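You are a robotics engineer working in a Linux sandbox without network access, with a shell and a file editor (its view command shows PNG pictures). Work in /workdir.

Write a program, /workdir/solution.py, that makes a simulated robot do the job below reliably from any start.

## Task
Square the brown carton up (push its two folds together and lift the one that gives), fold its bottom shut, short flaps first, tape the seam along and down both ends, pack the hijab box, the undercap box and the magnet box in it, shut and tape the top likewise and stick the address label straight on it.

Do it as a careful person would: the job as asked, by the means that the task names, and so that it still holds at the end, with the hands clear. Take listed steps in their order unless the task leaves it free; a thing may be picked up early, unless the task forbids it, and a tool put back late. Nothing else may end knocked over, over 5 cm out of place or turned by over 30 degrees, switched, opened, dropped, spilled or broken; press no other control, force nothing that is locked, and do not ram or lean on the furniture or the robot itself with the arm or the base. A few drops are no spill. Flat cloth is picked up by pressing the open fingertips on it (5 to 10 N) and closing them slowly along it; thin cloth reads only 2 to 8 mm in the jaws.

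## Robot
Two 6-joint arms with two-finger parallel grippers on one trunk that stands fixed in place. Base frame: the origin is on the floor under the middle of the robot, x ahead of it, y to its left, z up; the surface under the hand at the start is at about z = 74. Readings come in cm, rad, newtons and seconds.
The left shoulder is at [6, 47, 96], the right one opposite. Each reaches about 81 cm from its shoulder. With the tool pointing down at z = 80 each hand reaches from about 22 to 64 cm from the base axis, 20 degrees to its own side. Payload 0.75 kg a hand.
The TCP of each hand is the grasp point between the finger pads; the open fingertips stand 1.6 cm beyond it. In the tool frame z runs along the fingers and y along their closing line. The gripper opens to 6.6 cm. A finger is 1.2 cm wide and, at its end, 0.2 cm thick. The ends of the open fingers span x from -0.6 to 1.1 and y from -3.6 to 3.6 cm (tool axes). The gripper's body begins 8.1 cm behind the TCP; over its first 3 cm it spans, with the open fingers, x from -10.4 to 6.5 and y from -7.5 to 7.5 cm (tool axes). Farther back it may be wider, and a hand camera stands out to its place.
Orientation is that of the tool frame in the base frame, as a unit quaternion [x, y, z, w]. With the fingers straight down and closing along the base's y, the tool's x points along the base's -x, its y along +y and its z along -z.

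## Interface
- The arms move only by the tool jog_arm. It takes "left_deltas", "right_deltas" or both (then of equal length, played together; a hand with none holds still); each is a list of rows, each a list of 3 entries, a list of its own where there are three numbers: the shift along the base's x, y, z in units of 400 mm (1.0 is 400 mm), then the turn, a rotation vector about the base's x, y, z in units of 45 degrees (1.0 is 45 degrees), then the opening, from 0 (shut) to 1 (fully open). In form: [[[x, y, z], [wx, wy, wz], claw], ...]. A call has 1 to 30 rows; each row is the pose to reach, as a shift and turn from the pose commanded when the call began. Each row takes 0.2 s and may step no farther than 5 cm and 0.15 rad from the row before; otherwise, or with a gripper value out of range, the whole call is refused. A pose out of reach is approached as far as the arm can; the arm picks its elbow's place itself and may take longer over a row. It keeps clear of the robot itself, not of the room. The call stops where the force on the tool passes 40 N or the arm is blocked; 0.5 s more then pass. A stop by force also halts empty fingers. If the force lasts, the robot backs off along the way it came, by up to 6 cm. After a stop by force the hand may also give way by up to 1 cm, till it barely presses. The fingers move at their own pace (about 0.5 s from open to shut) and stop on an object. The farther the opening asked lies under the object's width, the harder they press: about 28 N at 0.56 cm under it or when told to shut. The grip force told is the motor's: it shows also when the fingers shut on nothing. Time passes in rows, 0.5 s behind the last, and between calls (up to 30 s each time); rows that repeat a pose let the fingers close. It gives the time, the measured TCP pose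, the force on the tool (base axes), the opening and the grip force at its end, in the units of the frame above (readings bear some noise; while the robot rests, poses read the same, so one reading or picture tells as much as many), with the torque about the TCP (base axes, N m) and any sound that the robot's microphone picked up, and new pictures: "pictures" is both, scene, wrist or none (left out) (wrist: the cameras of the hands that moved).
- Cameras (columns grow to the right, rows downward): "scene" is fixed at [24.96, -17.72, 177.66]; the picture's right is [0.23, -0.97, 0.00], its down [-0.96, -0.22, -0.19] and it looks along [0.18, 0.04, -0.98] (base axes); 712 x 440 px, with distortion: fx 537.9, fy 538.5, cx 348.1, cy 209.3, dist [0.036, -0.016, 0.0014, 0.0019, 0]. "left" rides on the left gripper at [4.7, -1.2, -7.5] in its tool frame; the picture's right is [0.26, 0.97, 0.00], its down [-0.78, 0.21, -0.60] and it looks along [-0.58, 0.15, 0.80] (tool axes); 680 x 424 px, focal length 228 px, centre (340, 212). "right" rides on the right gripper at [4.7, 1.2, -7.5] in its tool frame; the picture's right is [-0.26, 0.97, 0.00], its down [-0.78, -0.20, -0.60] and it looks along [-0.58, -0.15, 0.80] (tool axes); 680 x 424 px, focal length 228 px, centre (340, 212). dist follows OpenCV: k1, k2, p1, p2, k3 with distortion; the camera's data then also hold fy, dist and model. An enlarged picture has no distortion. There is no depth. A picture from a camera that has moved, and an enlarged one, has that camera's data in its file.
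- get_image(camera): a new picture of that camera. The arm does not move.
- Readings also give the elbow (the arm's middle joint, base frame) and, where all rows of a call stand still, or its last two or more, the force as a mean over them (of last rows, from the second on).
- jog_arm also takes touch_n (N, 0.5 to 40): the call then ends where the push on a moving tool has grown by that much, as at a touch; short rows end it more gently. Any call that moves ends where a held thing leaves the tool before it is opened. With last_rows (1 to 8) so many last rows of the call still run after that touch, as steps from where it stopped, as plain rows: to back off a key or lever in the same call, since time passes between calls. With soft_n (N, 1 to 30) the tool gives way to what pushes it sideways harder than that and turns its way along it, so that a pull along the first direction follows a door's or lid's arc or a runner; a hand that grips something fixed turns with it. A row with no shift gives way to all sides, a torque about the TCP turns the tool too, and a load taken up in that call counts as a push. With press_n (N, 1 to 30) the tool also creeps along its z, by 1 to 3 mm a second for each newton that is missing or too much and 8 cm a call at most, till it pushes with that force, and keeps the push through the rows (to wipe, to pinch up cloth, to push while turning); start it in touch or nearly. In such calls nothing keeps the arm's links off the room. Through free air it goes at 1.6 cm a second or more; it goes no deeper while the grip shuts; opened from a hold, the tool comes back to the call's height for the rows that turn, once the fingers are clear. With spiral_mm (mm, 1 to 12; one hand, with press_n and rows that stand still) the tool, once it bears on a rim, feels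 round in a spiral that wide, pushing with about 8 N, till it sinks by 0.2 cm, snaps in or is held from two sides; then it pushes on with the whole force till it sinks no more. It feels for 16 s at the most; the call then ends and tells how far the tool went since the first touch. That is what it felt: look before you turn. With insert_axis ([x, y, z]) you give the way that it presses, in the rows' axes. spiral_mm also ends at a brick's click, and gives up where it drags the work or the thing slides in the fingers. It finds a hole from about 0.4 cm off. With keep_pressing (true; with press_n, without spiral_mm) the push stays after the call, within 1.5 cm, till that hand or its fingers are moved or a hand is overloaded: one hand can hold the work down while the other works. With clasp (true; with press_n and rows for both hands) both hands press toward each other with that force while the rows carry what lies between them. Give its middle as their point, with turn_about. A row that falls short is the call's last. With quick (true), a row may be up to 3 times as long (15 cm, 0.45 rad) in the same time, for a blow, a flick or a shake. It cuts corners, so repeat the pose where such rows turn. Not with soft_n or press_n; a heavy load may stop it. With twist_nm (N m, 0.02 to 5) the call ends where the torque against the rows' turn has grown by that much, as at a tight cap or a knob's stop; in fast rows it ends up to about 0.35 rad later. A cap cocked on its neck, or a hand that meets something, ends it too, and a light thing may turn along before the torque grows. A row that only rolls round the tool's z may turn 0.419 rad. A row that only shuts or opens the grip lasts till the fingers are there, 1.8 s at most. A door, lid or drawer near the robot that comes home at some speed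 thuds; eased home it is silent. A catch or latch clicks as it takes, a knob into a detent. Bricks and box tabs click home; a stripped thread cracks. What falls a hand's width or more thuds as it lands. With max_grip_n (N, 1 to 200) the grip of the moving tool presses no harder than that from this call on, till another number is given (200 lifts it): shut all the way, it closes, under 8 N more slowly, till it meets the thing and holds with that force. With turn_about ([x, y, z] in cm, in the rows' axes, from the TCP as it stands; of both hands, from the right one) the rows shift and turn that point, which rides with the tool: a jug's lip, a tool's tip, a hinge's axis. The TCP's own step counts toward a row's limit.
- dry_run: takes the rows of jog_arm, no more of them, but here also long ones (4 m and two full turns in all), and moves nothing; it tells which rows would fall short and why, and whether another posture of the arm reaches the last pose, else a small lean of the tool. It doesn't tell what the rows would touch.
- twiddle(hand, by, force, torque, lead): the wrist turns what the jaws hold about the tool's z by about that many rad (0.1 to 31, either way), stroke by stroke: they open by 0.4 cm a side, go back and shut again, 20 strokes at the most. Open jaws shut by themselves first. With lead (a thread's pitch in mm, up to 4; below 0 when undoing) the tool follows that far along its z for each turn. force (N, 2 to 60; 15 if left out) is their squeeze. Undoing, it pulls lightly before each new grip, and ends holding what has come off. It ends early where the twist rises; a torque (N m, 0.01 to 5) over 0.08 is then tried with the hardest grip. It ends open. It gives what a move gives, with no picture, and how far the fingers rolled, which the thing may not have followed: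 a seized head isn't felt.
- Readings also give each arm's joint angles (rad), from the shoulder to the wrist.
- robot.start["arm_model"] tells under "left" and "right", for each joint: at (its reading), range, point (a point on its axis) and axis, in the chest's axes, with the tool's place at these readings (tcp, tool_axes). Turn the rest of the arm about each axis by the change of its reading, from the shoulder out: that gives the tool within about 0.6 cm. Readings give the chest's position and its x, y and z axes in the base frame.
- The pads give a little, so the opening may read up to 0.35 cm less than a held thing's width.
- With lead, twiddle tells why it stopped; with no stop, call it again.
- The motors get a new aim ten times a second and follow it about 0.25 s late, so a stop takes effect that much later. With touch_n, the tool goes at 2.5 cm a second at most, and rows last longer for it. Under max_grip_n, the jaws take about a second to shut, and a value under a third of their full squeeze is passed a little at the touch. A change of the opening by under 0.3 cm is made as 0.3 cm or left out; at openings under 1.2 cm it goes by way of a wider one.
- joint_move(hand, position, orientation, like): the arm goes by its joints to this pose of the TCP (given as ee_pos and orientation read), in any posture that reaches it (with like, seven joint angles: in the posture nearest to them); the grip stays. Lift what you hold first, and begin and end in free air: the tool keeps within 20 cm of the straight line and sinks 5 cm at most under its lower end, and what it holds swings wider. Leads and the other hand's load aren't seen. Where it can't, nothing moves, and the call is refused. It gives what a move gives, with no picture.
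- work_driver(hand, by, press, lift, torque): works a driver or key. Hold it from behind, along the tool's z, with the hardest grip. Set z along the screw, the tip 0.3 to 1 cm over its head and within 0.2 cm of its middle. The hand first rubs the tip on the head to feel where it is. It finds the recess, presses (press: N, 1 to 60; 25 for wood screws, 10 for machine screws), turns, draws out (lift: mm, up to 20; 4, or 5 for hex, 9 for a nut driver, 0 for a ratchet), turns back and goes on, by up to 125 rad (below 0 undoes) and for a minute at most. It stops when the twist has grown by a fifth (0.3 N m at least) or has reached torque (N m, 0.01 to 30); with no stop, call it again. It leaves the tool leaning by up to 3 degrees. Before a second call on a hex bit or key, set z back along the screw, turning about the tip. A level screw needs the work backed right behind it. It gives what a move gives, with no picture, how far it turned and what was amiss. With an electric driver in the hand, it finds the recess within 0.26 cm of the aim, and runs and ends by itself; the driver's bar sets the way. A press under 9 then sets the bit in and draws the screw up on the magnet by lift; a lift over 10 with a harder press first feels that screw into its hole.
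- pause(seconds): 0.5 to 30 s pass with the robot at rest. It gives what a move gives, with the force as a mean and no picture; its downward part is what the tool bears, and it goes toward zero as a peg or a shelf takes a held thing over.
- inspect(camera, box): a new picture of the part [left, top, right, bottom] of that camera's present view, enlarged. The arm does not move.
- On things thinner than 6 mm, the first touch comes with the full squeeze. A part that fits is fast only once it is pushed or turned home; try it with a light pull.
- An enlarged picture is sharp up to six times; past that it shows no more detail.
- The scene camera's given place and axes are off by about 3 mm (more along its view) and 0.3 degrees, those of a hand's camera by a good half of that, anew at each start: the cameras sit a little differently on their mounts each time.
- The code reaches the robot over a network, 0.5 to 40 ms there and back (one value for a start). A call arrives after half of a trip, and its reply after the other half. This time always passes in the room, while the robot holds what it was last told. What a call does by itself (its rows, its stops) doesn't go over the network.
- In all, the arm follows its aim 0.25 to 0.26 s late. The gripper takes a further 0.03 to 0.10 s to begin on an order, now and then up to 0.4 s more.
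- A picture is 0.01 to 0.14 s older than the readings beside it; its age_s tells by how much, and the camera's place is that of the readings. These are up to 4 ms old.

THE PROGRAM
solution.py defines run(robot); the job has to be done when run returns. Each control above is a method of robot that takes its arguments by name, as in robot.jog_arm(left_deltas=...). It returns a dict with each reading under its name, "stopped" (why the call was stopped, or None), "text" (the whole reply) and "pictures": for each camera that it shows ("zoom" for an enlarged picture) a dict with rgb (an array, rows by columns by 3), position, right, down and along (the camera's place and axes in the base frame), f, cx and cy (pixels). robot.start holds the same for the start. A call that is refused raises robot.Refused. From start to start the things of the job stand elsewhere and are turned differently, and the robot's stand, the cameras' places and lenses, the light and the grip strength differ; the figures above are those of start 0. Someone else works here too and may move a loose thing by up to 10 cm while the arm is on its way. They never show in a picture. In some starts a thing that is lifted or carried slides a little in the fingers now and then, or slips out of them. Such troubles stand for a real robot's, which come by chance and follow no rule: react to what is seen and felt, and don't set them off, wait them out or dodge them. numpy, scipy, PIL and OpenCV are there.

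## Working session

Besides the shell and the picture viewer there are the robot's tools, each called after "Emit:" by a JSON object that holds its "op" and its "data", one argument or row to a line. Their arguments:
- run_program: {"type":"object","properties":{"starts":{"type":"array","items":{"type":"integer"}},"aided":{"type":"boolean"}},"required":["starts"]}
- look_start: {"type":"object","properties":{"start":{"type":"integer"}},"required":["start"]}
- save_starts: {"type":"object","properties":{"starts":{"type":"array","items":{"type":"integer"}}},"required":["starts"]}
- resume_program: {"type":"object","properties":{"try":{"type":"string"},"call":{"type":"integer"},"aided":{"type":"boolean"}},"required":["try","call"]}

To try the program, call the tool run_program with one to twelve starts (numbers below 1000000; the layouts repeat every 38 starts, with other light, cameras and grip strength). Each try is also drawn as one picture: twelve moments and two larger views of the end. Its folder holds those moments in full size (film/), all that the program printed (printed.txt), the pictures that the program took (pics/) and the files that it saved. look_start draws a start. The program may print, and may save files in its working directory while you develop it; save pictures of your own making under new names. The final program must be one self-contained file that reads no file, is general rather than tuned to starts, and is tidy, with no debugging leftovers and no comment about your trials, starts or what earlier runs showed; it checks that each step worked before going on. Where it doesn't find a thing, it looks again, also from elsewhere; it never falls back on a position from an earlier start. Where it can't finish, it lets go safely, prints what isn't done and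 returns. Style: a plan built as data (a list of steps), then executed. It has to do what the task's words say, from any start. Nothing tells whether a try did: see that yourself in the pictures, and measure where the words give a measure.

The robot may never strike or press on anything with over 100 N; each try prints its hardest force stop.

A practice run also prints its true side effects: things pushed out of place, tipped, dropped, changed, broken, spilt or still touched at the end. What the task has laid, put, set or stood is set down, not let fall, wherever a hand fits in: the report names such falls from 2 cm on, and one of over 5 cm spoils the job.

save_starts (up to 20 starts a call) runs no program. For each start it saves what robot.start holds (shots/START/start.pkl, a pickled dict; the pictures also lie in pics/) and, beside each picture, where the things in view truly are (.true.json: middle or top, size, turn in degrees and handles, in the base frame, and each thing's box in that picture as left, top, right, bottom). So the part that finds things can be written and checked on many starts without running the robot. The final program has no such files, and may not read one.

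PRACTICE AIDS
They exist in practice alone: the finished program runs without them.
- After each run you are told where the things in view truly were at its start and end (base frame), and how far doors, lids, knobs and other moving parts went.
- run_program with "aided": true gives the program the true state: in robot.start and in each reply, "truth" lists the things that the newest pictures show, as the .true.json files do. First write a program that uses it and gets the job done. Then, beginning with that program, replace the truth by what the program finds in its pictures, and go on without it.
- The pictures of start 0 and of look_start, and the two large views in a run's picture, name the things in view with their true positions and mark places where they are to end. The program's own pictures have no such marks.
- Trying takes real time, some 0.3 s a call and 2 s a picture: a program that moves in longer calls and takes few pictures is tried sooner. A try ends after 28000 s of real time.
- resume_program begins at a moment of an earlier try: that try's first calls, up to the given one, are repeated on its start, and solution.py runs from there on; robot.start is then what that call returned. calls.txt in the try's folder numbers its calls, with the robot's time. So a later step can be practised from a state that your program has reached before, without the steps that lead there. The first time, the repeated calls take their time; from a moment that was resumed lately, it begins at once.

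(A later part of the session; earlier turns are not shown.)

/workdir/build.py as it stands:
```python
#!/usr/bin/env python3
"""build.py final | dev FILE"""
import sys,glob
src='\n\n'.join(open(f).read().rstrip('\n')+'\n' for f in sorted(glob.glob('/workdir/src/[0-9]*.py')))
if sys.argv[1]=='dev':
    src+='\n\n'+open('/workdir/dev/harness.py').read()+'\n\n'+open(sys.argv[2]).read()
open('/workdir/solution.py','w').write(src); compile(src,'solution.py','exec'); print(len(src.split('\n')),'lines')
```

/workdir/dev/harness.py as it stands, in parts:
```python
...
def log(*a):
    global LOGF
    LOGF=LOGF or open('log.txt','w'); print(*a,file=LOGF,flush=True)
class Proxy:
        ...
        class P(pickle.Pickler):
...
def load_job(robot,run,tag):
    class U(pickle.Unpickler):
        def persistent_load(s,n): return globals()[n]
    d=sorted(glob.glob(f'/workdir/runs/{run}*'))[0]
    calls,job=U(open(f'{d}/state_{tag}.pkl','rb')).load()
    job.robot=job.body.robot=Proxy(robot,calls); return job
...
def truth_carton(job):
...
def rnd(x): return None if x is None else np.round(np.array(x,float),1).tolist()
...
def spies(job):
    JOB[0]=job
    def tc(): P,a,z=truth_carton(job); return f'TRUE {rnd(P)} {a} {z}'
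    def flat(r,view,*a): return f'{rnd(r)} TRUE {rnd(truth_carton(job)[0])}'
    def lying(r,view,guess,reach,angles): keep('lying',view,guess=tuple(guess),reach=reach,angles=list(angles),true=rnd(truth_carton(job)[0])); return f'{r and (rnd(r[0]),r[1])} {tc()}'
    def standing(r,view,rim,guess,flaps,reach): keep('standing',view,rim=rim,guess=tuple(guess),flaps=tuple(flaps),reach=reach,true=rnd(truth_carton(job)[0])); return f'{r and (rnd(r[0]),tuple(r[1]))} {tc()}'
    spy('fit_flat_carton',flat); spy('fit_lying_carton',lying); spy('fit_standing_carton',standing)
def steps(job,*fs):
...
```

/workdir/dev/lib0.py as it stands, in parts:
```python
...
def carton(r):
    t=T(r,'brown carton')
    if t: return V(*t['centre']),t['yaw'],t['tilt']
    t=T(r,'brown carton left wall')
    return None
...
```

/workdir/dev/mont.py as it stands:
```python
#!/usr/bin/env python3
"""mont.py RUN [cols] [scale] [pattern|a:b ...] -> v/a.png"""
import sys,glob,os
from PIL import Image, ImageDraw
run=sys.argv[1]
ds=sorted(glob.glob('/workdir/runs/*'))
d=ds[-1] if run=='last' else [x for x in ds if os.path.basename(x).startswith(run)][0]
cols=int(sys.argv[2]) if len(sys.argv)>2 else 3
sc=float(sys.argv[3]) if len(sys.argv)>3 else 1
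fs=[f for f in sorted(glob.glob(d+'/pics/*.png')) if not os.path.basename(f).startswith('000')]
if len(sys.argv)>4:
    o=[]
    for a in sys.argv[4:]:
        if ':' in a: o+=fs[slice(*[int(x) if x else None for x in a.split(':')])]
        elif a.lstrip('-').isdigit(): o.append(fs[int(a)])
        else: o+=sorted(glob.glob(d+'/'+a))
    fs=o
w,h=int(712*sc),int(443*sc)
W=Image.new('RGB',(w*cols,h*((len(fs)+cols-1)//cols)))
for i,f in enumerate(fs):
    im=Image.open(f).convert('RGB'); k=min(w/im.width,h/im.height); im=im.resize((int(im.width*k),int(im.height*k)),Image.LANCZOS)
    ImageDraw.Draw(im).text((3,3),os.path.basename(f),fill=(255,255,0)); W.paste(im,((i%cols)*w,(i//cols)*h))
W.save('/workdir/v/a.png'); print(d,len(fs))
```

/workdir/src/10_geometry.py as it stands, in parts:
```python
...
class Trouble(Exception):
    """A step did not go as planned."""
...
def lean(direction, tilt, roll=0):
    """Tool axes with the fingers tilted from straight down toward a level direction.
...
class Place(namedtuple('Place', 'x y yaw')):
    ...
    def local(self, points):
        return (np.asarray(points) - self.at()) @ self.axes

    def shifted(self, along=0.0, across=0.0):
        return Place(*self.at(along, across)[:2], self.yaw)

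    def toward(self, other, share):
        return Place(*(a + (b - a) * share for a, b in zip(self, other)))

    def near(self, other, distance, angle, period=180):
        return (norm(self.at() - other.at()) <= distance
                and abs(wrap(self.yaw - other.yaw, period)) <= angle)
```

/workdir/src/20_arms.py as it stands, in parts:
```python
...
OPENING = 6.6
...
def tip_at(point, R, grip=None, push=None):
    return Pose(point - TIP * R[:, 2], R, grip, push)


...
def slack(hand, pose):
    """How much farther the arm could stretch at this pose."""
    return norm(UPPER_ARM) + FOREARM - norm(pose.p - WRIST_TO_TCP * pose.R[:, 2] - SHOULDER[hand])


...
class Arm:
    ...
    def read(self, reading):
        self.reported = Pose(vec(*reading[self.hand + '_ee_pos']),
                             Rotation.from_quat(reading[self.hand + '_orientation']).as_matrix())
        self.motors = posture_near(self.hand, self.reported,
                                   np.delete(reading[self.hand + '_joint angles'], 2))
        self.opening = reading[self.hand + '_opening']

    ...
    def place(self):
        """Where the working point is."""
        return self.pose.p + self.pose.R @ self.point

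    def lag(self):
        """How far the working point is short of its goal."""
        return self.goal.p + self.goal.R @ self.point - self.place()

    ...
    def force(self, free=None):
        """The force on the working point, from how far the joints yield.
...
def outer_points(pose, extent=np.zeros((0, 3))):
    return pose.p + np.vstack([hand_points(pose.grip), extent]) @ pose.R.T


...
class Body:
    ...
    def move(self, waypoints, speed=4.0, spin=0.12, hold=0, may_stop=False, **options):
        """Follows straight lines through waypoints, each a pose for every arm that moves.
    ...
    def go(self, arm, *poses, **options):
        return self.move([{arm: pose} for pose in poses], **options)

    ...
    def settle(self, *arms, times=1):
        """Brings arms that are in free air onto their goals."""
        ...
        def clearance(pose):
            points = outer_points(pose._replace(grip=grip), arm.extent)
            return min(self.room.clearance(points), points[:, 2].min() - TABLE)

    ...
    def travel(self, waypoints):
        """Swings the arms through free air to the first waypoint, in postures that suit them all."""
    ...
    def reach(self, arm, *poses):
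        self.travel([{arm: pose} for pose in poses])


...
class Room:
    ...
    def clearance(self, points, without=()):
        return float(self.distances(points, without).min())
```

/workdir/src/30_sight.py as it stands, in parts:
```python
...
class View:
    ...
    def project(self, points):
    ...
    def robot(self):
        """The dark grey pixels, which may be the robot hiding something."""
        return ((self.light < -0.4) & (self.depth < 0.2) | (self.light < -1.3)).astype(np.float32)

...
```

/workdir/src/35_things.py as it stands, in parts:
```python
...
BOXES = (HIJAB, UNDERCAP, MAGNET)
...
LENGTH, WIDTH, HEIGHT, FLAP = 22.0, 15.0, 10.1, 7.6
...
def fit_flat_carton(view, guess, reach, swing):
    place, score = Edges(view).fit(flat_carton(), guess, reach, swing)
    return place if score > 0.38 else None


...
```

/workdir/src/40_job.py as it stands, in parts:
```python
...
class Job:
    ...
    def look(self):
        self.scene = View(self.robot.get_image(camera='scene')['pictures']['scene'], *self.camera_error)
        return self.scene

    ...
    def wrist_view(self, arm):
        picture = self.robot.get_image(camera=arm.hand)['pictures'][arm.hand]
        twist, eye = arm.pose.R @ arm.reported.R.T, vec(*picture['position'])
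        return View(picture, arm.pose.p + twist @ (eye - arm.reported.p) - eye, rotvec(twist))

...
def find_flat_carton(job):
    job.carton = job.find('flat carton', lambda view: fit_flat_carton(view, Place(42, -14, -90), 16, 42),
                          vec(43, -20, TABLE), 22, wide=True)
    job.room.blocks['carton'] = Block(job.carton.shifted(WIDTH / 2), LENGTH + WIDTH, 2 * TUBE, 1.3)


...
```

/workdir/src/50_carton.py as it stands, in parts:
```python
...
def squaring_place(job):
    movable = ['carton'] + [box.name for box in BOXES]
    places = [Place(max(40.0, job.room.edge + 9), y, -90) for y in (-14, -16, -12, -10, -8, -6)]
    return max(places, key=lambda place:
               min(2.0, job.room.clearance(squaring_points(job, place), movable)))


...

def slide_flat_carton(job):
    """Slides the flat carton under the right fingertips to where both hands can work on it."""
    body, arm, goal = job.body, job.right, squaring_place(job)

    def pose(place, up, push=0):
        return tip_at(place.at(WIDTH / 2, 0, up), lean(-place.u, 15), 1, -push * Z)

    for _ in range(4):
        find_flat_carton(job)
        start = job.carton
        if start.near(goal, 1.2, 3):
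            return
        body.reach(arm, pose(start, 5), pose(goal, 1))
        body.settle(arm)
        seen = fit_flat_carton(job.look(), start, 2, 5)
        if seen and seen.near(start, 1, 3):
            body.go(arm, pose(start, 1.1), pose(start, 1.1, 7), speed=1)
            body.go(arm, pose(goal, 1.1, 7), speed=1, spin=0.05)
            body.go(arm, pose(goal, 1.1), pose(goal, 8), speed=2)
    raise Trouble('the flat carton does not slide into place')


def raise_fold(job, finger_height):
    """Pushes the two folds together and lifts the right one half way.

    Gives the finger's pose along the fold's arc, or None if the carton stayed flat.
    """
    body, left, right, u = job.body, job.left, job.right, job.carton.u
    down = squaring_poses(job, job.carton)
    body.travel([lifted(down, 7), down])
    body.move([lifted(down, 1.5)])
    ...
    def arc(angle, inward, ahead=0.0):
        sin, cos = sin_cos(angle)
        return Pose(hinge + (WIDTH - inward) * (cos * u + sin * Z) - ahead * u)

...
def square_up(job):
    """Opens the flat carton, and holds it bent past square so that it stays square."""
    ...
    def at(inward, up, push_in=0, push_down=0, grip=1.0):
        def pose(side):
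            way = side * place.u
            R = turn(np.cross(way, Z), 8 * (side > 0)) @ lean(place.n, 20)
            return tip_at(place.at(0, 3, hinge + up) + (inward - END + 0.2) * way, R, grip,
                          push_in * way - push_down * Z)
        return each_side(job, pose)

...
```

```bash
cd /workdir; python - <<'E'
p='src/50_carton.py'; s=open(p).read()
a=s.index('def slide_flat_carton'); b=s.index('def raise_fold')
s=s[:a]+'''def sliding_poses(job, place, up=1.1, push=0):
    """Both hands with their fingertips on the flat carton, near its two ends."""
    return {job.left: tip_at(place.at(-6, 0, up), lean(place.u, 36, -90), 0, -push * Z),
            job.right: tip_at(place.at(17, 0, up), lean(-place.u, 15), 0, -push * Z)}


def next_slide(job, start, goal):
    """The hands' poses for a slide, and its end. The right hand alone brings it within reach."""
    def both_reach(place):
        pose = sliding_poses(job, place)[job.left]
        movable = ['carton'] + [box.name for box in BOXES]
        return slack('left', pose) > 6 and job.room.clearance(outer_points(pose), movable) > 1

    def right_only(place, up=1.1, push=0):
        return {job.right: sliding_poses(job, place.shifted(WIDTH / 2 - 17), up, push)[job.right]}

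    if both_reach(start):
        return partial(sliding_poses, job), goal
    ways = [start.toward(goal, share)._replace(yaw=start.yaw) for share in np.linspace(0, 1, 9)]
    first = next((index for index, place in enumerate(ways) if both_reach(place)), 8)
    return right_only, ways[min(first + 1, 8)]


def slide_flat_carton(job):
    """Slides the flat carton under the fingertips to where both hands can work on it."""
    body, goal = job.body, squaring_place(job)
    for _ in range(6):
        find_flat_carton(job)
        start = job.carton
        if start.near(goal, 1.5, 5):
            return
        hands, end = next_slide(job, start, goal)
        body.travel([hands(start, 5), hands(end)])
        body.settle(*hands(start))
        seen = fit_flat_carton(job.look(), start, 2, 5)
        if seen and seen.near(start, 1, 3):
            body.move([hands(start), hands(start, push=6)], speed=1)
            body.move([hands(start.toward(end, share), push=6) for share in np.linspace(0.2, 1, 5)],
                      speed=1, spin=0.05)
            body.move([hands(end), hands(end, 8)], speed=2)
    raise Trouble('the flat carton does not slide into place')


'''+s[b:]
open(p,'w').write(s)
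E
cat > dev/r3.py <<'E'
def run(robot):
    job=load_job(robot,'072','57'); spies(job)
    steps(job,square_up,stand_bottom_up,partial(fold_short_flaps,angle=135),fold_long_flaps)
E
python build.py dev dev/r3.py; cat > lg <<'E'
#!/bin/bash
# lg [run-prefix] : log of the newest (or named) run
d=$(ls -d /workdir/runs/${1:-}* | tail -1); echo $d; cat $d/log.txt | grep -v "^== saved" | cut -c1-${2:-230}
E
chmod +x lg
```

```text
1626 lines
```

Emit:
{"op": "resume_program", "data": {
  "try": "072_start22",
  "call": 57,
  "aided": true
}}

```text
start 22: the program ran to its end; ended at 191 s after 45 calls; force stops 0; side effects: hanger hook was pushed out of place; picture: runs/073_start22/film.png
truly, at the start (base frame, cm): brown carton middle [38.6, -7.2, 74.2], turned -85.0 degrees; hijab box middle [48.9, 30.0, 75.9], turned -92.0 degrees; brown carton inside top [34.2, -7.5, 81.8], turned -85.0 degrees; undercap box middle [47.6, 11.6, 75.7], turned 17.0 degrees; magnet box middle [34.1, 22.8, 75.3], turned -104.0 degrees; address label middle [60.0, 24.3, 81.5], turned -60.0 degrees; rung bracket middle [38.3, 40.5, 76.1], turned -90.0 degrees; brown carton left bottom flap middle [29.9, -4.4, 74.8], turned to 0.0 degrees (shut 90.0, open 0.0); brown carton front bottom flap middle [29.8, -7.9, 74.2], turned to 0.0 degrees (shut 90.0, open 0.0); rung bracket middle [44.1, 40.5, 76.1], turned -86.0 degrees; brown carton left wall middle [38.4, -3.7, 74.8], turned to 2.0 degrees (shut 90.0, open 0.0); rung bracket middle [32.5, 40.5, 76.1], turned -94.0 degrees; rung bracket middle [49.9, 40.5, 76.1], turned -94.0 degrees; brown carton back bottom flap middle [31.0, -22.8, 75.1], turned to 0.0 degrees (shut 90.0, open 0.0); brown carton back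 wall middle [39.9, -22.1, 75.1], turned to 178.0 degrees (shut 90.0, open 0.0); rung middle [46.5, 45.7, 75.9], turned 0.0 degrees
truly, at the end (base frame, cm): brown carton middle [77.9, -65.5, 85.3], turned 95.0 degrees; hijab box middle [48.9, 30.0, 75.9], turned -92.0 degrees; undercap box middle [47.6, 11.6, 75.7], turned 17.0 degrees; magnet box middle [34.1, 22.8, 75.3], turned -104.0 degrees; address label middle [60.0, 24.3, 81.5], turned -60.0 degrees; red tape gun middle [59.9, -46.1, 76.9], turned 10.0 degrees; brown carton back bottom flap middle [67.6, -51.1, 85.2], turned to 1.1 degrees (shut 90.0, open 0.0); label feeder middle [62.2, 25.6, 77.7], turned -60.0 degrees; leaflet middle [74.5, -7.7, 87.3], turned -99.0 degrees; brown carton back wall middle [76.5, -50.2, 85.2], turned to 99.4 degrees (shut 90.0, open 0.0)
truly, parts that move: brown carton left bottom flap turns from 90 (shut) to 0 (open) degrees: 0 at the start, 0 to 1.1 on the way, 1.1 at the end; brown carton front bottom flap turns from 90 (shut) to 0 (open) degrees: 0 at the start, 0 to 0.3 on the way, 0.3 at the end; brown carton left wall turns from 90 (shut) to 0 (open) degrees: 2 at the start, 2 to 135 on the way, 90.7 at the end; brown carton back bottom flap turns from 90 (shut) to 0 (open) degrees: 0 at the start, 0 to 1.1 on the way, 1.1 at the end; brown carton back wall turns from 90 (shut) to 0 (open) degrees: 178 at the start, 45 to 178 on the way, 99.4 at the end; brown carton back top flap turns from 90 (shut) to 0 (open) degrees: 0 at the start, 0 to 0 on the way, 0 at the end; brown carton left top flap turns from 90 (shut) to 0 (open) degrees: 0 at the start, 0 to 0.1 on the way, 0.1 at the end; brown carton front top flap turns from 90 (shut) to 0 (open) degrees: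 0 at the start, 0 to 1.1 on the way, 1.1 at the end
FAILED stand_bottom_up Trouble('the hands do not get hold of the carton')
```

```bash
cd /workdir; ./lg
```

```text
/workdir/runs/073_start22
>> square_up call 57 t=88
   fit_flat_carton [38.7, -7.4, -85.2] TRUE [38.6, -7.2, -85.0] 2.9s
   fit_flat_carton [39.1, -7.5, -86.8] TRUE [38.6, -7.2, -85.0] 0.2s
   fit_flat_carton [40.4, -13.4, -89.9] TRUE [40.1, -13.2, -90.0] 3.3s
   fit_flat_carton [40.4, -13.4, -90.8] TRUE [40.1, -13.2, -90.0] 0.2s
   fit_lying_carton ([40.8, -13.9, -88.9], 58) TRUE [40.5, -12.4, -88.0] {'lw': 49, 'bw': 131, 'lbf': 0, 'ltf': 0, 'bbf': 0, 'btf': 0, 'fbf': 0, 'ftf': 0} (74.4, 1) 0.8s
   fit_lying_carton ([37.7, -16.9, -89.8], 102) TRUE [41.3, -41.5, -75.0] {'rw': 91, 'bw': 89, 'rtf': 0, 'bbf': 0, 'btf': 0, 'fbf': 0, 'ftf': 1, 'lw': 91, 'lbf': 0, 'ltf': 0} (87.5, 54) 0.7s
>> stand_bottom_up call 90 t=170
   !! call 91  heard: thud
Traceback (most recent call last):
  File "solution.py", line 1616, in steps
    try: f(job)
         ~^^^^^
  File "solution.py", line 1441, in stand_bottom_up
    squeeze = take_carton(job, partial(clasp, job, start.shifted(0, -1), 8.0, 0, 8), carry(0))
  File "solution.py", line 1421, in take_carton
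    raise Trouble('the hands do not get hold of the carton')
<run_path>.Trouble: the hands do not get hold of the carton
```

View /workdir/runs/073_start22/film.png

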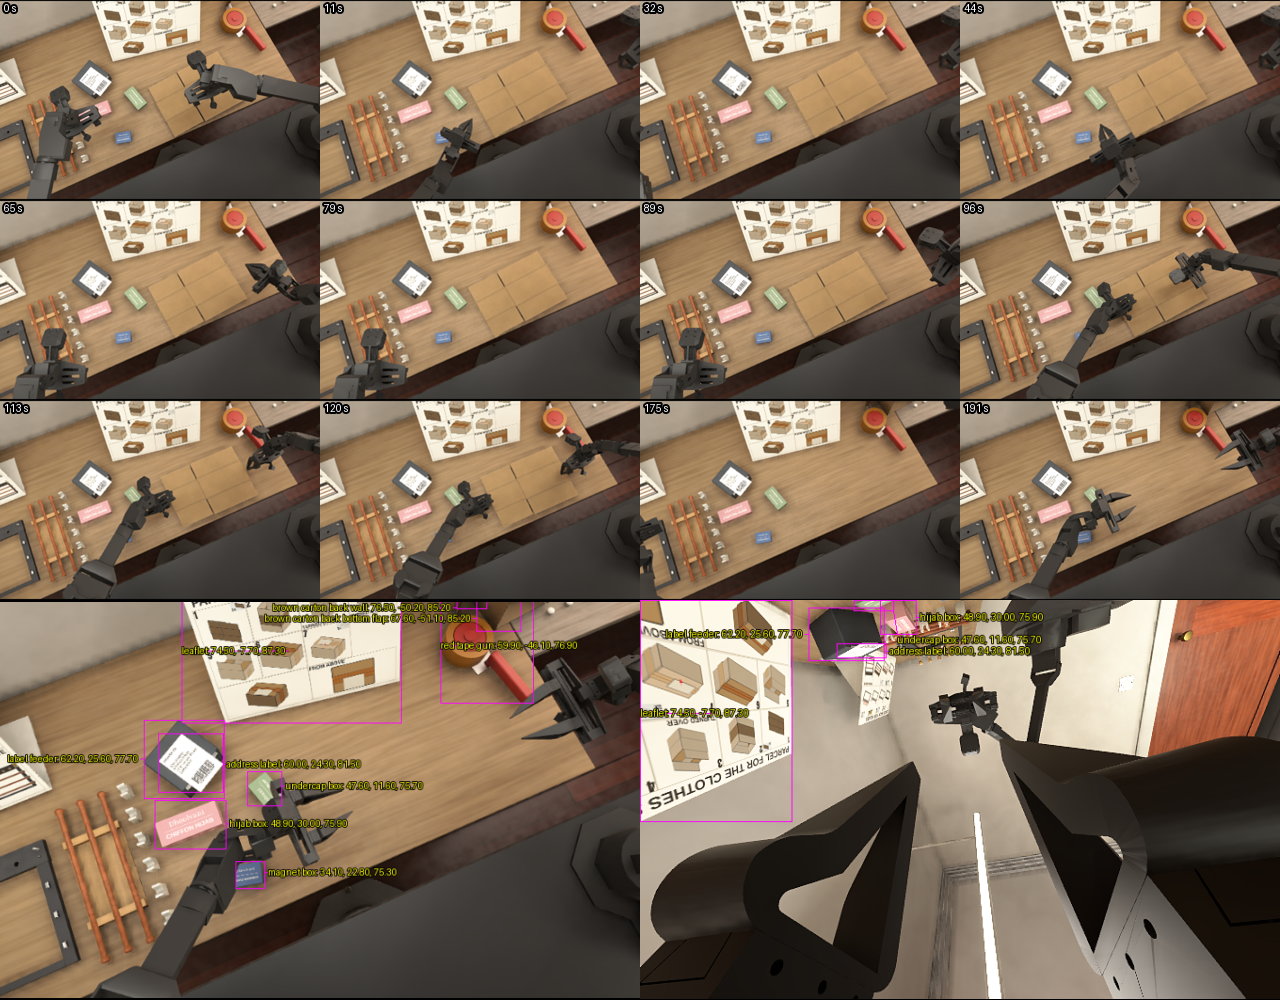

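```bash
cd /workdir; ls runs/073*/pics | tail -8; sed -n 78,92p runs/073*/calls.txt | cut -c1-100; python dev/mont.py last 3 0.7 -3 -2 -1
```

```text
083_scene.json
083_scene.png
088_scene.json
088_scene.png
101_zoom.json
101_zoom.png
110_zoom.json
110_zoom.png
78 120.4 s jog_arm
79 121.2 s jog_arm
80 122.3 s jog_arm
81 124.6 s jog_arm
82 126.8 s jog_arm
83 126.8 s inspect
84 129.5 s jog_arm
85 131.2 s jog_arm
86 134.0 s jog_arm
87 164.5 s pause
88 168.2 s jog_arm
89 170.4 s jog_arm
90 170.4 s inspect
91 174.7 s jog_arm
92 176.1 s joint_move
/workdir/runs/073_start22 3
```

View /workdir/v/a.png

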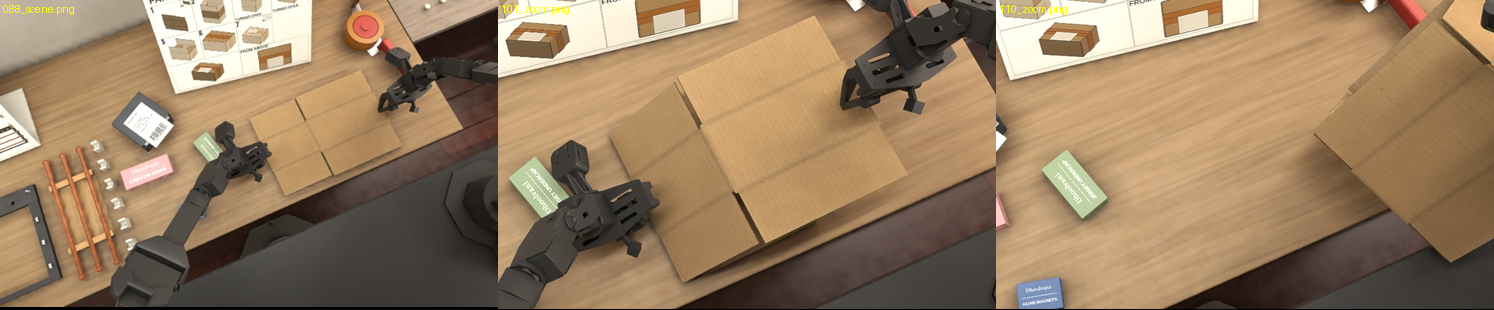

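```bash
cd /workdir; cat >> dev/harness.py <<'E'
def watch(job,fn):
    m=job.body.move
    def move(*a,**k):
        r=m(*a,**k); fn(); return r
    job.body.move=move
E
cat > dev/r3.py <<'E'
def run(robot):
    job=load_job(robot,'072','57'); spies(job)
    def fn():
        if job.robot.time>116:
            a=job.right; job.wrist_view(a); P,ang,z=truth_carton(job)
            log(job.robot.calls,'tcp',job.carton.local(a.pose.p),'lag',a.lag(),'F',a.force(),'open',a.opening,rnd(P),ang.get('lw'),ang.get('bw'),z)
    watch(job,fn)
    try: square_up(job)
    except Trouble as e: log(e)
E
python build.py dev dev/r3.py
```

```text
1637 lines
```

Emit:
{"op": "resume_program", "data": {
  "try": "072_start22",
  "call": 57,
  "aided": true
}}

```text
start 22: the program ran to its end; ended at 170 s after 46 calls; force stops 0; side effects: swap carton right is still touched; swap carton does not stay where it was left; picture: runs/074_start22/film.png
truly, at the start (base frame, cm): brown carton middle [38.6, -7.2, 74.2], turned -85.0 degrees; hijab box middle [48.9, 30.0, 75.9], turned -92.0 degrees; brown carton inside top [34.2, -7.5, 81.8], turned -85.0 degrees; undercap box middle [47.6, 11.6, 75.7], turned 17.0 degrees; magnet box middle [34.1, 22.8, 75.3], turned -104.0 degrees; address label middle [60.0, 24.3, 81.5], turned -60.0 degrees; rung bracket middle [38.3, 40.5, 76.1], turned -90.0 degrees; brown carton left bottom flap middle [29.9, -4.4, 74.8], turned to 0.0 degrees (shut 90.0, open 0.0); brown carton front bottom flap middle [29.8, -7.9, 74.2], turned to 0.0 degrees (shut 90.0, open 0.0); rung bracket middle [44.1, 40.5, 76.1], turned -86.0 degrees; brown carton left wall middle [38.4, -3.7, 74.8], turned to 2.0 degrees (shut 90.0, open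 0.0); rung bracket middle [32.5, 40.5, 76.1], turned -94.0 degrees; rung bracket middle [49.9, 40.5, 76.1], turned -94.0 degrees; brown carton back bottom flap middle [31.0, -22.8, 75.1], turned to 0.0 degrees (shut 90.0, open 0.0); brown carton back wall middle [39.9, -22.1, 75.1], turned to 178.0 degrees (shut 90.0, open 0.0); rung middle [46.5, 45.7, 75.9], turned 0.0 degrees
truly, at the end (base frame, cm): brown carton middle [35.1, -44.9, 86.9], turned -76.0 degrees; hijab box middle [48.9, 30.0, 75.9], turned -92.0 degrees; undercap box middle [47.6, 11.6, 75.7], turned 17.0 degrees; magnet box middle [34.1, 22.8, 75.3], turned -104.0 degrees; address label middle [60.0, 24.3, 81.5], turned -60.0 degrees; brown carton right wall middle [33.4, -43.9, 101.1], turned to 82.9 degrees (shut 90.0, open 0.0); brown carton back wall middle [29.2, -33.3, 95.2], turned to 97.1 degrees (shut 90.0, open 0.0); brown carton right bottom flap middle [25.7, -47.3, 100.4], turned to 0.0 degrees (shut 90.0, open 0.0); brown carton right top flap middle [41.1, -40.5, 101.8], turned to 0.0 degrees (shut 90.0, open 0.0); brown carton back bottom flap middle [21.1, -36.9, 94.4], turned to 0.0 degrees (shut 90.0, open 0.0); brown carton back top flap middle [37.3, -29.7, 95.9], turned to 0.0 degrees (shut 90.0, open 0.0); brown carton front bottom flap middle [27.0, -48.5, 86.2], turned to 0.2 degrees (shut 90.0, open 0.0); brown carton front top flap middle [43.2, -41.3, 87.7], turned to 0.7 degrees (shut 90.0, open 0.0); brown carton left wall middle [30.9, -34.3, 81.0], turned to 82.9 degrees (shut 90.0, open 0.0); brown carton left bottom flap middle [23.2, -37.7, 80.4], turned to 0.5 degrees (shut 90.0, open 0.0); brown carton left top flap middle [38.7, -30.9, 81.7], turned to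 -0.0 degrees (shut 90.0, open 0.0)
truly, parts that move: brown carton left bottom flap turns from 90 (shut) to 0 (open) degrees: 0 at the start, 0 to 0.5 on the way, 0.5 at the end; brown carton front bottom flap turns from 90 (shut) to 0 (open) degrees: 0 at the start, 0 to 0.2 on the way, 0.2 at the end; brown carton left wall turns from 90 (shut) to 0 (open) degrees: 2 at the start, 2 to 135 on the way, 82.9 at the end; brown carton back bottom flap turns from 90 (shut) to 0 (open) degrees: 0 at the start, 0 to 0 on the way, 0 at the end; brown carton back wall turns from 90 (shut) to 0 (open) degrees: 178 at the start, 45 to 178 on the way, 97.1 at the end; brown carton right bottom flap turns from 90 (shut) to 0 (open) degrees: -0 at the start, -0 to -0 on the way, 0 at the end; brown carton left top flap turns from 90 (shut) to 0 (open) degrees: 0 at the start, 0 to 0 on the way, -0 at the end; brown carton back top flap turns from 90 (shut) to 0 (open) degrees: 0 at the start, 0 to 0 on the way, 0 at the end
```

```bash
cd /workdir; ./lg; python dev/mont.py last 4 0.56 'pics/*right.png'
```

```text
/workdir/runs/074_start22
   fit_flat_carton [38.7, -7.4, -85.2] TRUE [38.6, -7.2, -85.0] 3.0s
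   fit_flat_carton [39.1, -7.5, -86.8] TRUE [38.6, -7.2, -85.0] 0.2s
   fit_flat_carton [40.4, -13.5, -89.9] TRUE [40.1, -13.3, -90.0] 2.5s
   fit_flat_carton [40.3, -13.6, -90.9] TRUE [40.1, -13.3, -90.0] 0.2s
74 tcp [26.15 -1.19  2.66] lag [0.21 0.09 0.24] F [-0.91  0.6  -3.62] open 4.0 [40.1, -13.3, -90.0] 2 178 (74.2, 0)
76 tcp [25.5  -1.2   2.72] lag [0.22 0.09 0.17] F [-1.22  0.15 -0.6 ] open 4.0 [40.1, -13.3, -90.0] 2 178 (74.2, 0)
78 tcp [25.49 -1.09  2.82] lag [0.11 0.08 0.08] F [-0.96  0.42 -2.34] open 4.0 [40.1, -13.3, -90.0] 2 178 (74.2, 0)
80 tcp [25.48 -1.08  2.94] lag [ 0.08  0.07 -0.05] F [-0.32  0.46 -1.62] open 4.0 [40.1, -13.3, -90.0] 2 178 (74.2, 0)
82 tcp [24.94 -1.06  2.93] lag [ 0.06  0.18 -0.03] F [-0.14 -0.04 -0.48] open 4.0 [40.1, -13.3, -90.0] 2 178 (74.2, 0)
84 tcp [24.36 -1.14  2.95] lag [ 0.14  0.25 -0.05] F [-0.62 -0.5   0.72] open 4.0 [40.1, -13.0, -90.0] 2 178 (74.2, 0)
86 tcp [23.94 -0.86  2.91] lag [-0.16  1.64 -0.01] F [-0.63 -6.86 14.19] open 4.09 [40.2, -12.8, -90.0] 2 178 (74.2, 0)
88 tcp [23.27  0.01  5.85] lag [-0.92  3.81  0.19] F [ -1.92 -16.    34.27] open 4.24 [40.5, -12.7, -89.0] 13 167 (74.2, 0)
90 tcp [18.29 -0.12 13.92] lag [-0.79  2.17 -0.54] F [-1.76 -9.07 19.97] open 4.1 [40.6, -12.6, -89.0] 50 130 (74.2, 0)
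   fit_lying_carton ([40.8, -13.5, -89.4], 58) TRUE [40.6, -12.6, -89.0] {'lw': 50, 'rw': 50, 'bw': 130, 'lbf': 0, 'rbf': 0, 'ltf': 0, 'bbf': 0, 'rtf': 0, 'btf': 0, 'fbf': 0} (74.2, 0) 0.4s
93 tcp [10.16 -0.19 17.5 ] lag [-0.73  0.74 -1.45] F [-2.12 -4.91 11.12] open 3.96 [40.7, -12.7, -88.0] 85 95 (74.3, 1)
95 tcp [10.03 -0.23 17.52] lag [-0.69  0.6  -1.47] F [-2.   -4.41 10.27] open 3.95 [40.7, -12.7, -88.0] 85 95 (74.2, 0)
97 tcp [-0.1  -0.72 13.21] lag [-0.15  0.46 -0.97] F [-2.73 -4.05  6.87] open 4.0 [40.5, -14.7, -88.0] 135 45 (74.2, 0)
100 tcp [12.82 -1.09 22.79] lag [0.24 0.24 0.28] F [ 0.05  0.63 -2.51] open 4.0 [47.2, -26.0, -85.0] 105 75 (78.3, 22)
102 tcp [ 22.77 -11.74  32.7 ] lag [-0.04 -0.09 -0.1 ] F [-0.49 -0.11  3.15] open 4.0 [42.4, -43.1, -76.0] 83 97 (86.9, 64)
   fit_lying_carton ([37.7, -16.9, -89.8], 102) TRUE [42.4, -43.1, -76.0] {'rw': 83, 'bw': 97, 'rbf': 0, 'rtf': 0, 'bbf': 0, 'btf': 0, 'fbf': 0, 'ftf': 1, 'lw': 83, 'lbf': 0} (86.9, 64) 0.7s
/workdir/runs/074_start22 14
```

View /workdir/v/a.png

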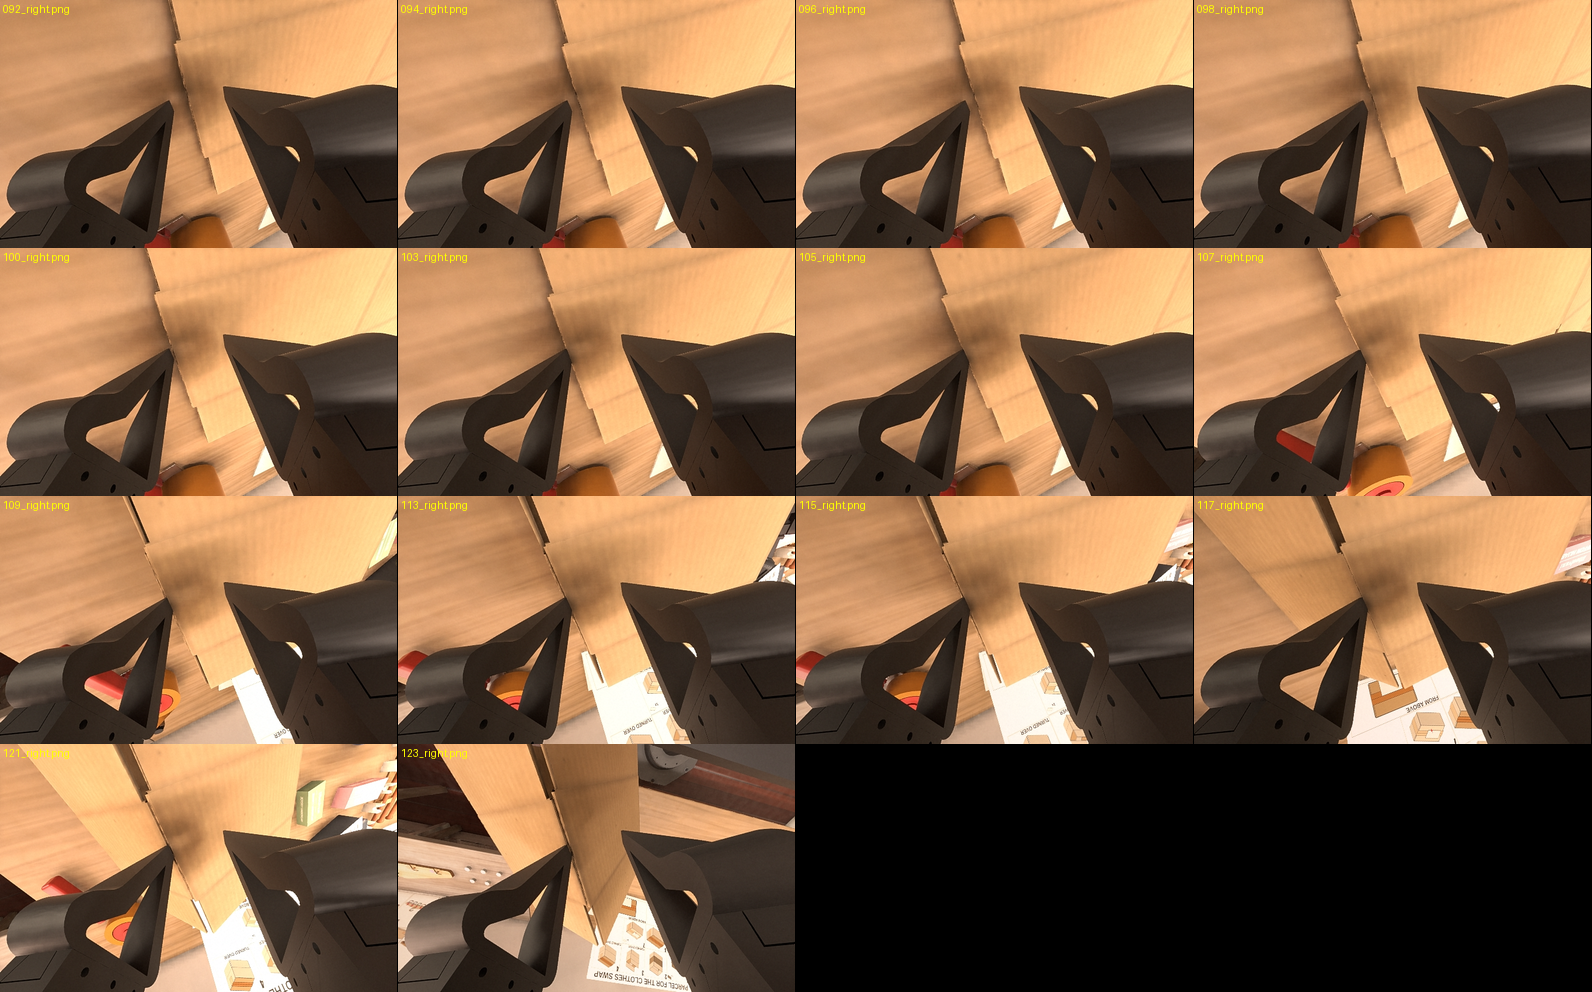

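```bash
cd /workdir; cat >> dev/harness.py <<'E'
def wrist_zoom(job,arm,point,px=60):
    v=job.wrist_view(arm); c=v.project(point); b=np.r_[c-(px*1.6,px),c+(px*1.6,px)]; b=np.clip(b,0,np.r_[v.size,v.size])
    job.robot.inspect(camera=arm.hand,box=b.round().astype(int).tolist())
class Done(Exception): pass
E
cat > dev/r3.py <<'E'
def run(robot):
    job=load_job(robot,'072','57'); spies(job); a=job.right; k=[0]
    def fn():
        if job.robot.time>118:
            k[0]+=1; R=a.pose.R; tip=a.place()-0.3*OPENING*R[:,1]*np.sign(R[2,1])
            if k[0]>=3: wrist_zoom(job,a,tip,36); P,ang,z=truth_carton(job)
            if k[0]>=3: log(job.robot.calls,'tip',P and P.local(tip),ang.get('lw'),[ (t['name'][13:],P.local(t['pivot']),P.local(t['centre'])) for t in job.robot.newest if t['name'] in('brown carton back wall','brown carton right wall')])
            if k[0]>=3 and ang.get('lw',0)>120: raise Done
    watch(job,fn)
    try: square_up(job)
    except Done: pass
E
python build.py dev dev/r3.py
```

```text
1643 lines
```

Emit:
{"op": "resume_program", "data": {
  "try": "072_start22",
  "call": 57,
  "aided": true
}}

```text
start 22: the program ran to its end; ended at 134 s after 44 calls; force stops 0; side effects: swap carton right is still touched; swap carton back is still touched; picture: runs/075_start22/film.png
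truly, at the start (base frame, cm): brown carton middle [38.6, -7.2, 74.2], turned -85.0 degrees; hijab box middle [48.9, 30.0, 75.9], turned -92.0 degrees; brown carton inside top [34.2, -7.5, 81.8], turned -85.0 degrees; undercap box middle [47.6, 11.6, 75.7], turned 17.0 degrees; magnet box middle [34.1, 22.8, 75.3], turned -104.0 degrees; address label middle [60.0, 24.3, 81.5], turned -60.0 degrees; rung bracket middle [38.3, 40.5, 76.1], turned -90.0 degrees; brown carton left bottom flap middle [29.9, -4.4, 74.8], turned to 0.0 degrees (shut 90.0, open 0.0); brown carton front bottom flap middle [29.8, -7.9, 74.2], turned to 0.0 degrees (shut 90.0, open 0.0); rung bracket middle [44.1, 40.5, 76.1], turned -86.0 degrees; brown carton left wall middle [38.4, -3.7, 74.8], turned to 2.0 degrees (shut 90.0, open 0.0); rung bracket middle [32.5, 40.5, 76.1], turned -94.0 degrees; rung bracket middle [49.9, 40.5, 76.1], turned -94.0 degrees; brown carton back bottom flap middle [31.0, -22.8, 75.1], turned to 0.0 degrees (shut 90.0, open 0.0); brown carton back wall middle [39.9, -22.1, 75.1], turned to 178.0 degrees (shut 90.0, open 0.0); rung middle [46.5, 45.7, 75.9], turned 0.0 degrees
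truly, at the end (base frame, cm): brown carton middle [40.8, -14.3, 74.2], turned -88.0 degrees; hijab box middle [48.9, 30.0, 75.9], turned -92.0 degrees; brown carton inside top [36.3, -14.4, 81.8], turned -88.0 degrees; undercap box middle [47.6, 11.6, 75.7], turned 17.0 degrees; magnet box middle [34.1, 22.8, 75.3], turned -104.0 degrees; address label middle [60.0, 24.3, 81.5], turned -60.0 degrees; brown carton back wall middle [40.3, -3.6, 85.1], turned to 45.0 degrees (shut 90.0, open 0.0); brown carton right wall middle [41.0, -20.1, 79.8], turned to 135.0 degrees (shut 90.0, open 0.0); brown carton right bottom flap middle [32.5, -20.4, 79.8], turned to 0.0 degrees (shut 90.0, open 0.0); brown carton back bottom flap middle [31.5, -4.0, 85.1], turned to 0.0 degrees (shut 90.0, open 0.0); brown carton right top flap middle [49.5, -19.7, 79.8], turned to 0.0 degrees (shut 90.0, open 0.0); brown carton back top flap middle [49.2, -3.3, 85.1], turned to 0.0 degrees (shut 90.0, open 0.0); brown carton left wall middle [40.1, 2.2, 79.5], turned to 135.0 degrees (shut 90.0, open 0.0); brown carton front bottom flap middle [31.9, -14.6, 74.2], turned to 0.2 degrees (shut 90.0, open 0.0); brown carton front top flap middle [49.6, -13.9, 74.2], turned to 0.1 degrees (shut 90.0, open 0.0); brown carton left bottom flap middle [31.6, 1.8, 79.5], turned to 0.0 degrees (shut 90.0, open 0.0)
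truly, parts that move: brown carton left bottom flap turns from 90 (shut) to 0 (open) degrees: 0 at the start, 0 to 0 on the way, 0 at the end; brown carton front bottom flap turns from 90 (shut) to 0 (open) degrees: 0 at the start, 0 to 0.2 on the way, 0.2 at the end; brown carton left wall turns from 90 (shut) to 0 (open) degrees: 2 at the start, 2 to 135 on the way, 135 at the end; brown carton back bottom flap turns from 90 (shut) to 0 (open) degrees: 0 at the start, 0 to 0 on the way, 0 at the end; brown carton back wall turns from 90 (shut) to 0 (open) degrees: 178 at the start, 45 to 178 on the way, 45 at the end; brown carton right bottom flap turns from 90 (shut) to 0 (open) degrees: -0 at the start, -0 to -0 on the way, 0 at the end; brown carton left top flap turns from 90 (shut) to 0 (open) degrees: 0 at the start, 0 to 0 on the way, 0 at the end; brown carton back top flap turns from 90 (shut) to 0 (open) degrees: 0 at the start, 0 to 0 on the way, 0 at the end
```

```bash
cd /workdir; ./lg | grep tip; python dev/mont.py last 4 0.56 'pics/*zoom.png'
```

```text
79 tip [26.19 -0.89  0.68] 2 [('right wall', array([11. ,  0. ,  0.3]), array([18.5, -0.1,  0.4])), ('back wall', array([26. , -0.1,  0.9]), array([15. ,  0. ,  1.1]))]
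82 tip [26.12 -0.93  0.71] 2 [('right wall', array([11. ,  0. ,  0.3]), array([18.5, -0.1,  0.4])), ('back wall', array([25.9, -0.1,  0.9]), array([14.9,  0. ,  1.1]))]
85 tip [25.97 -0.67  0.69] 2 [('back wall', array([25.9,  0.2,  0.9]), array([14.9,  0.1,  1.1]))]
88 tip [25.51 -0.6   3.63] 13 [('right wall', array([11.  ,  0.11,  0.3 ]), array([18.4 ,  0.08,  1.8 ])), ('back wall', array([25.61,  0.15,  3.7 ]), array([14.6 ,  0.05,  3.9 ]))]
91 tip [20.66 -0.69 11.63] 49 [('right wall', array([11.  ,  0.01,  0.3 ]), array([16.1 ,  0.02,  5.9 ])), ('back wall', array([20.81,  0.14, 11.6 ]), array([ 9.9 ,  0.03, 11.9 ]))]
95 tip [12.16 -0.85 15.29] 85 [('right wall', array([11.  , -0.08,  0.3 ]), array([11.9 , -0.12,  7.8 ])), ('back wall', array([12.4 , -0.13, 15.3 ]), array([ 1.4 , -0.05, 15.6 ]))]
98 tip [12.04 -0.88 15.32] 85 [('right wall', array([11.  , -0.08,  0.3 ]), array([11.8 , -0.11,  7.8 ])), ('back wall', array([12.3 , -0.13, 15.3 ]), array([ 1.3 , -0.05, 15.5 ]))]
101 tip [-0.04 -0.84 11.  ] 135 [('back wall', array([ 0.3 , -0.01, 10.9 ]), array([-10.71,  -0.13,  11.1 ])), ('right wall', array([11.01,  0.02,  0.3 ]), array([ 5.8, -0. ,  5.8]))]
/workdir/runs/075_start22 9
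```

View /workdir/v/a.png

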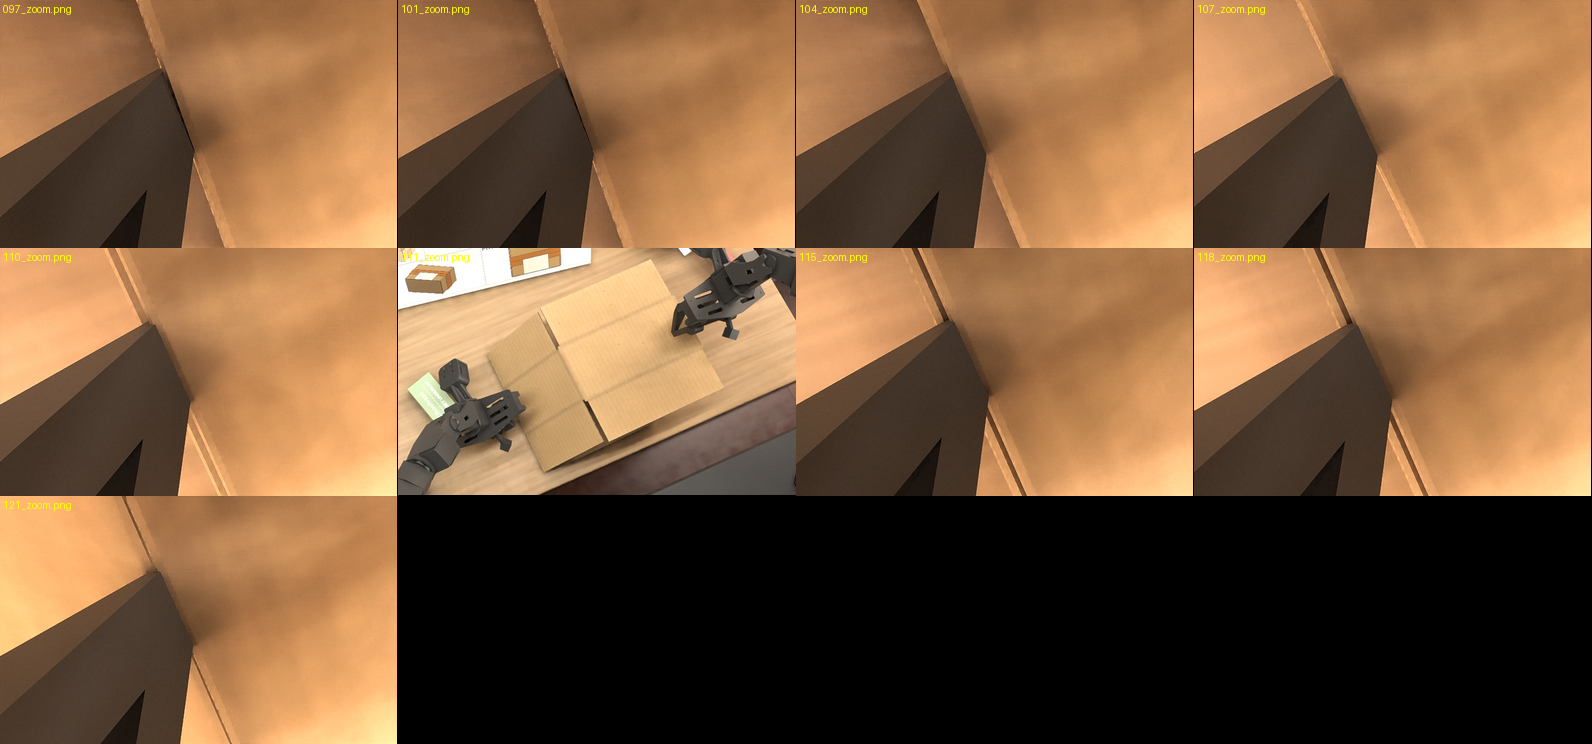

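```bash
cd /workdir; cat > dev/r3.py <<'E'
def run(robot):
    job=load_job(robot,'072','57'); spies(job); a=right=job.right; left=job.left; body=job.body
    slide_flat_carton(job); arc=raise_fold(job,.88); u=job.carton.u
    def rep(tag):
        R=a.pose.R; tip=a.place()-0.3*OPENING*R[:,1]*np.sign(R[2,1]); job.look(); P,ang,z=truth_carton(job)
        log(tag,job.robot.calls,'tip',P and P.local(tip),rnd(P),ang.get('lw'),z,[P.local(t['pivot']) for t in job.robot.newest if t['name'] in('brown carton back wall',) and P])
    body.go(right, arc(65, 1.4, 0.5), arc(75, 1.3, 0.5), arc(86, 1.3, 0.5), speed=1.2); rep(86)
    for t,i in((70,0),(55,0),(45,0),(40,0),(40,-2),(40,-5)): body.go(right,arc(t,i),speed=1.5); rep((t,i))
E
python build.py dev dev/r3.py
```

```text
1640 lines
```

Emit:
{"op": "resume_program", "data": {
  "try": "072_start22",
  "call": 57,
  "aided": true
}}

```text
start 22: the program ran to its end; ended at 134 s after 39 calls; force stops 0; side effects: none; picture: runs/076_start22/film.png
truly, at the start (base frame, cm): brown carton middle [38.6, -7.2, 74.2], turned -85.0 degrees; hijab box middle [48.9, 30.0, 75.9], turned -92.0 degrees; brown carton inside top [34.2, -7.5, 81.8], turned -85.0 degrees; undercap box middle [47.6, 11.6, 75.7], turned 17.0 degrees; magnet box middle [34.1, 22.8, 75.3], turned -104.0 degrees; address label middle [60.0, 24.3, 81.5], turned -60.0 degrees; rung bracket middle [38.3, 40.5, 76.1], turned -90.0 degrees; brown carton left bottom flap middle [29.9, -4.4, 74.8], turned to 0.0 degrees (shut 90.0, open 0.0); brown carton front bottom flap middle [29.8, -7.9, 74.2], turned to 0.0 degrees (shut 90.0, open 0.0); rung bracket middle [44.1, 40.5, 76.1], turned -86.0 degrees; brown carton left wall middle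 [38.4, -3.7, 74.8], turned to 2.0 degrees (shut 90.0, open 0.0); rung bracket middle [32.5, 40.5, 76.1], turned -94.0 degrees; rung bracket middle [49.9, 40.5, 76.1], turned -94.0 degrees; brown carton back bottom flap middle [31.0, -22.8, 75.1], turned to 0.0 degrees (shut 90.0, open 0.0); brown carton back wall middle [39.9, -22.1, 75.1], turned to 178.0 degrees (shut 90.0, open 0.0); rung middle [46.5, 45.7, 75.9], turned 0.0 degrees
truly, at the end (base frame, cm): brown carton middle [40.5, -12.5, 74.2], turned -91.0 degrees; hijab box middle [48.9, 30.0, 75.9], turned -92.0 degrees; brown carton inside top [36.0, -12.5, 81.8], turned -91.0 degrees; undercap box middle [47.6, 11.6, 75.7], turned 17.0 degrees; magnet box middle [34.1, 22.8, 75.3], turned -104.0 degrees; address label middle [60.0, 24.3, 81.5], turned -60.0 degrees; brown carton left wall middle [40.5, -8.1, 78.0], turned to 27.9 degrees (shut 90.0, open 0.0); brown carton left bottom flap middle [32.1, -7.9, 78.0], turned to 0.0 degrees (shut 90.0, open 0.0); brown carton left top flap middle [49.0, -8.2, 78.0], turned to 0.0 degrees (shut 90.0, open 0.0); brown carton right wall middle [40.2, -30.3, 77.7], turned to 27.9 degrees (shut 90.0, open 0.0); brown carton back wall middle [40.3, -25.8, 81.6], turned to 152.1 degrees (shut 90.0, open 0.0); brown carton front bottom flap middle [31.6, -12.4, 74.2], turned to 0.8 degrees (shut 90.0, open 0.0); brown carton front top flap middle [49.4, -12.7, 74.2], turned to 0.1 degrees (shut 90.0, open 0.0); brown carton right bottom flap middle [31.7, -30.1, 77.7], turned to 0.0 degrees (shut 90.0, open 0.0); brown carton back bottom flap middle [31.4, -25.6, 81.6], turned to 0.0 degrees (shut 90.0, open 0.0); brown carton right top flap middle [48.7, -30.4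, 77.7], turned to 0.0 degrees (shut 90.0, open 0.0)
truly, parts that move: brown carton left bottom flap turns from 90 (shut) to 0 (open) degrees: 0 at the start, 0 to 0 on the way, 0 at the end; brown carton front bottom flap turns from 90 (shut) to 0 (open) degrees: 0 at the start, 0 to 0.8 on the way, 0.8 at the end; brown carton left wall turns from 90 (shut) to 0 (open) degrees: 2 at the start, 2 to 85 on the way, 27.9 at the end; brown carton back bottom flap turns from 90 (shut) to 0 (open) degrees: 0 at the start, 0 to 0 on the way, 0 at the end; brown carton back wall turns from 90 (shut) to 0 (open) degrees: 178 at the start, 95.1 to 178 on the way, 152.1 at the end; brown carton right bottom flap turns from 90 (shut) to 0 (open) degrees: -0 at the start, -0 to -0 on the way, 0 at the end; brown carton left top flap turns from 90 (shut) to 0 (open) degrees: 0 at the start, 0 to 0 on the way, 0 at the end; brown carton back top flap turns from 90 (shut) to 0 (open) degrees: 0 at the start, 0 to 0 on the way, 0 at the end
```

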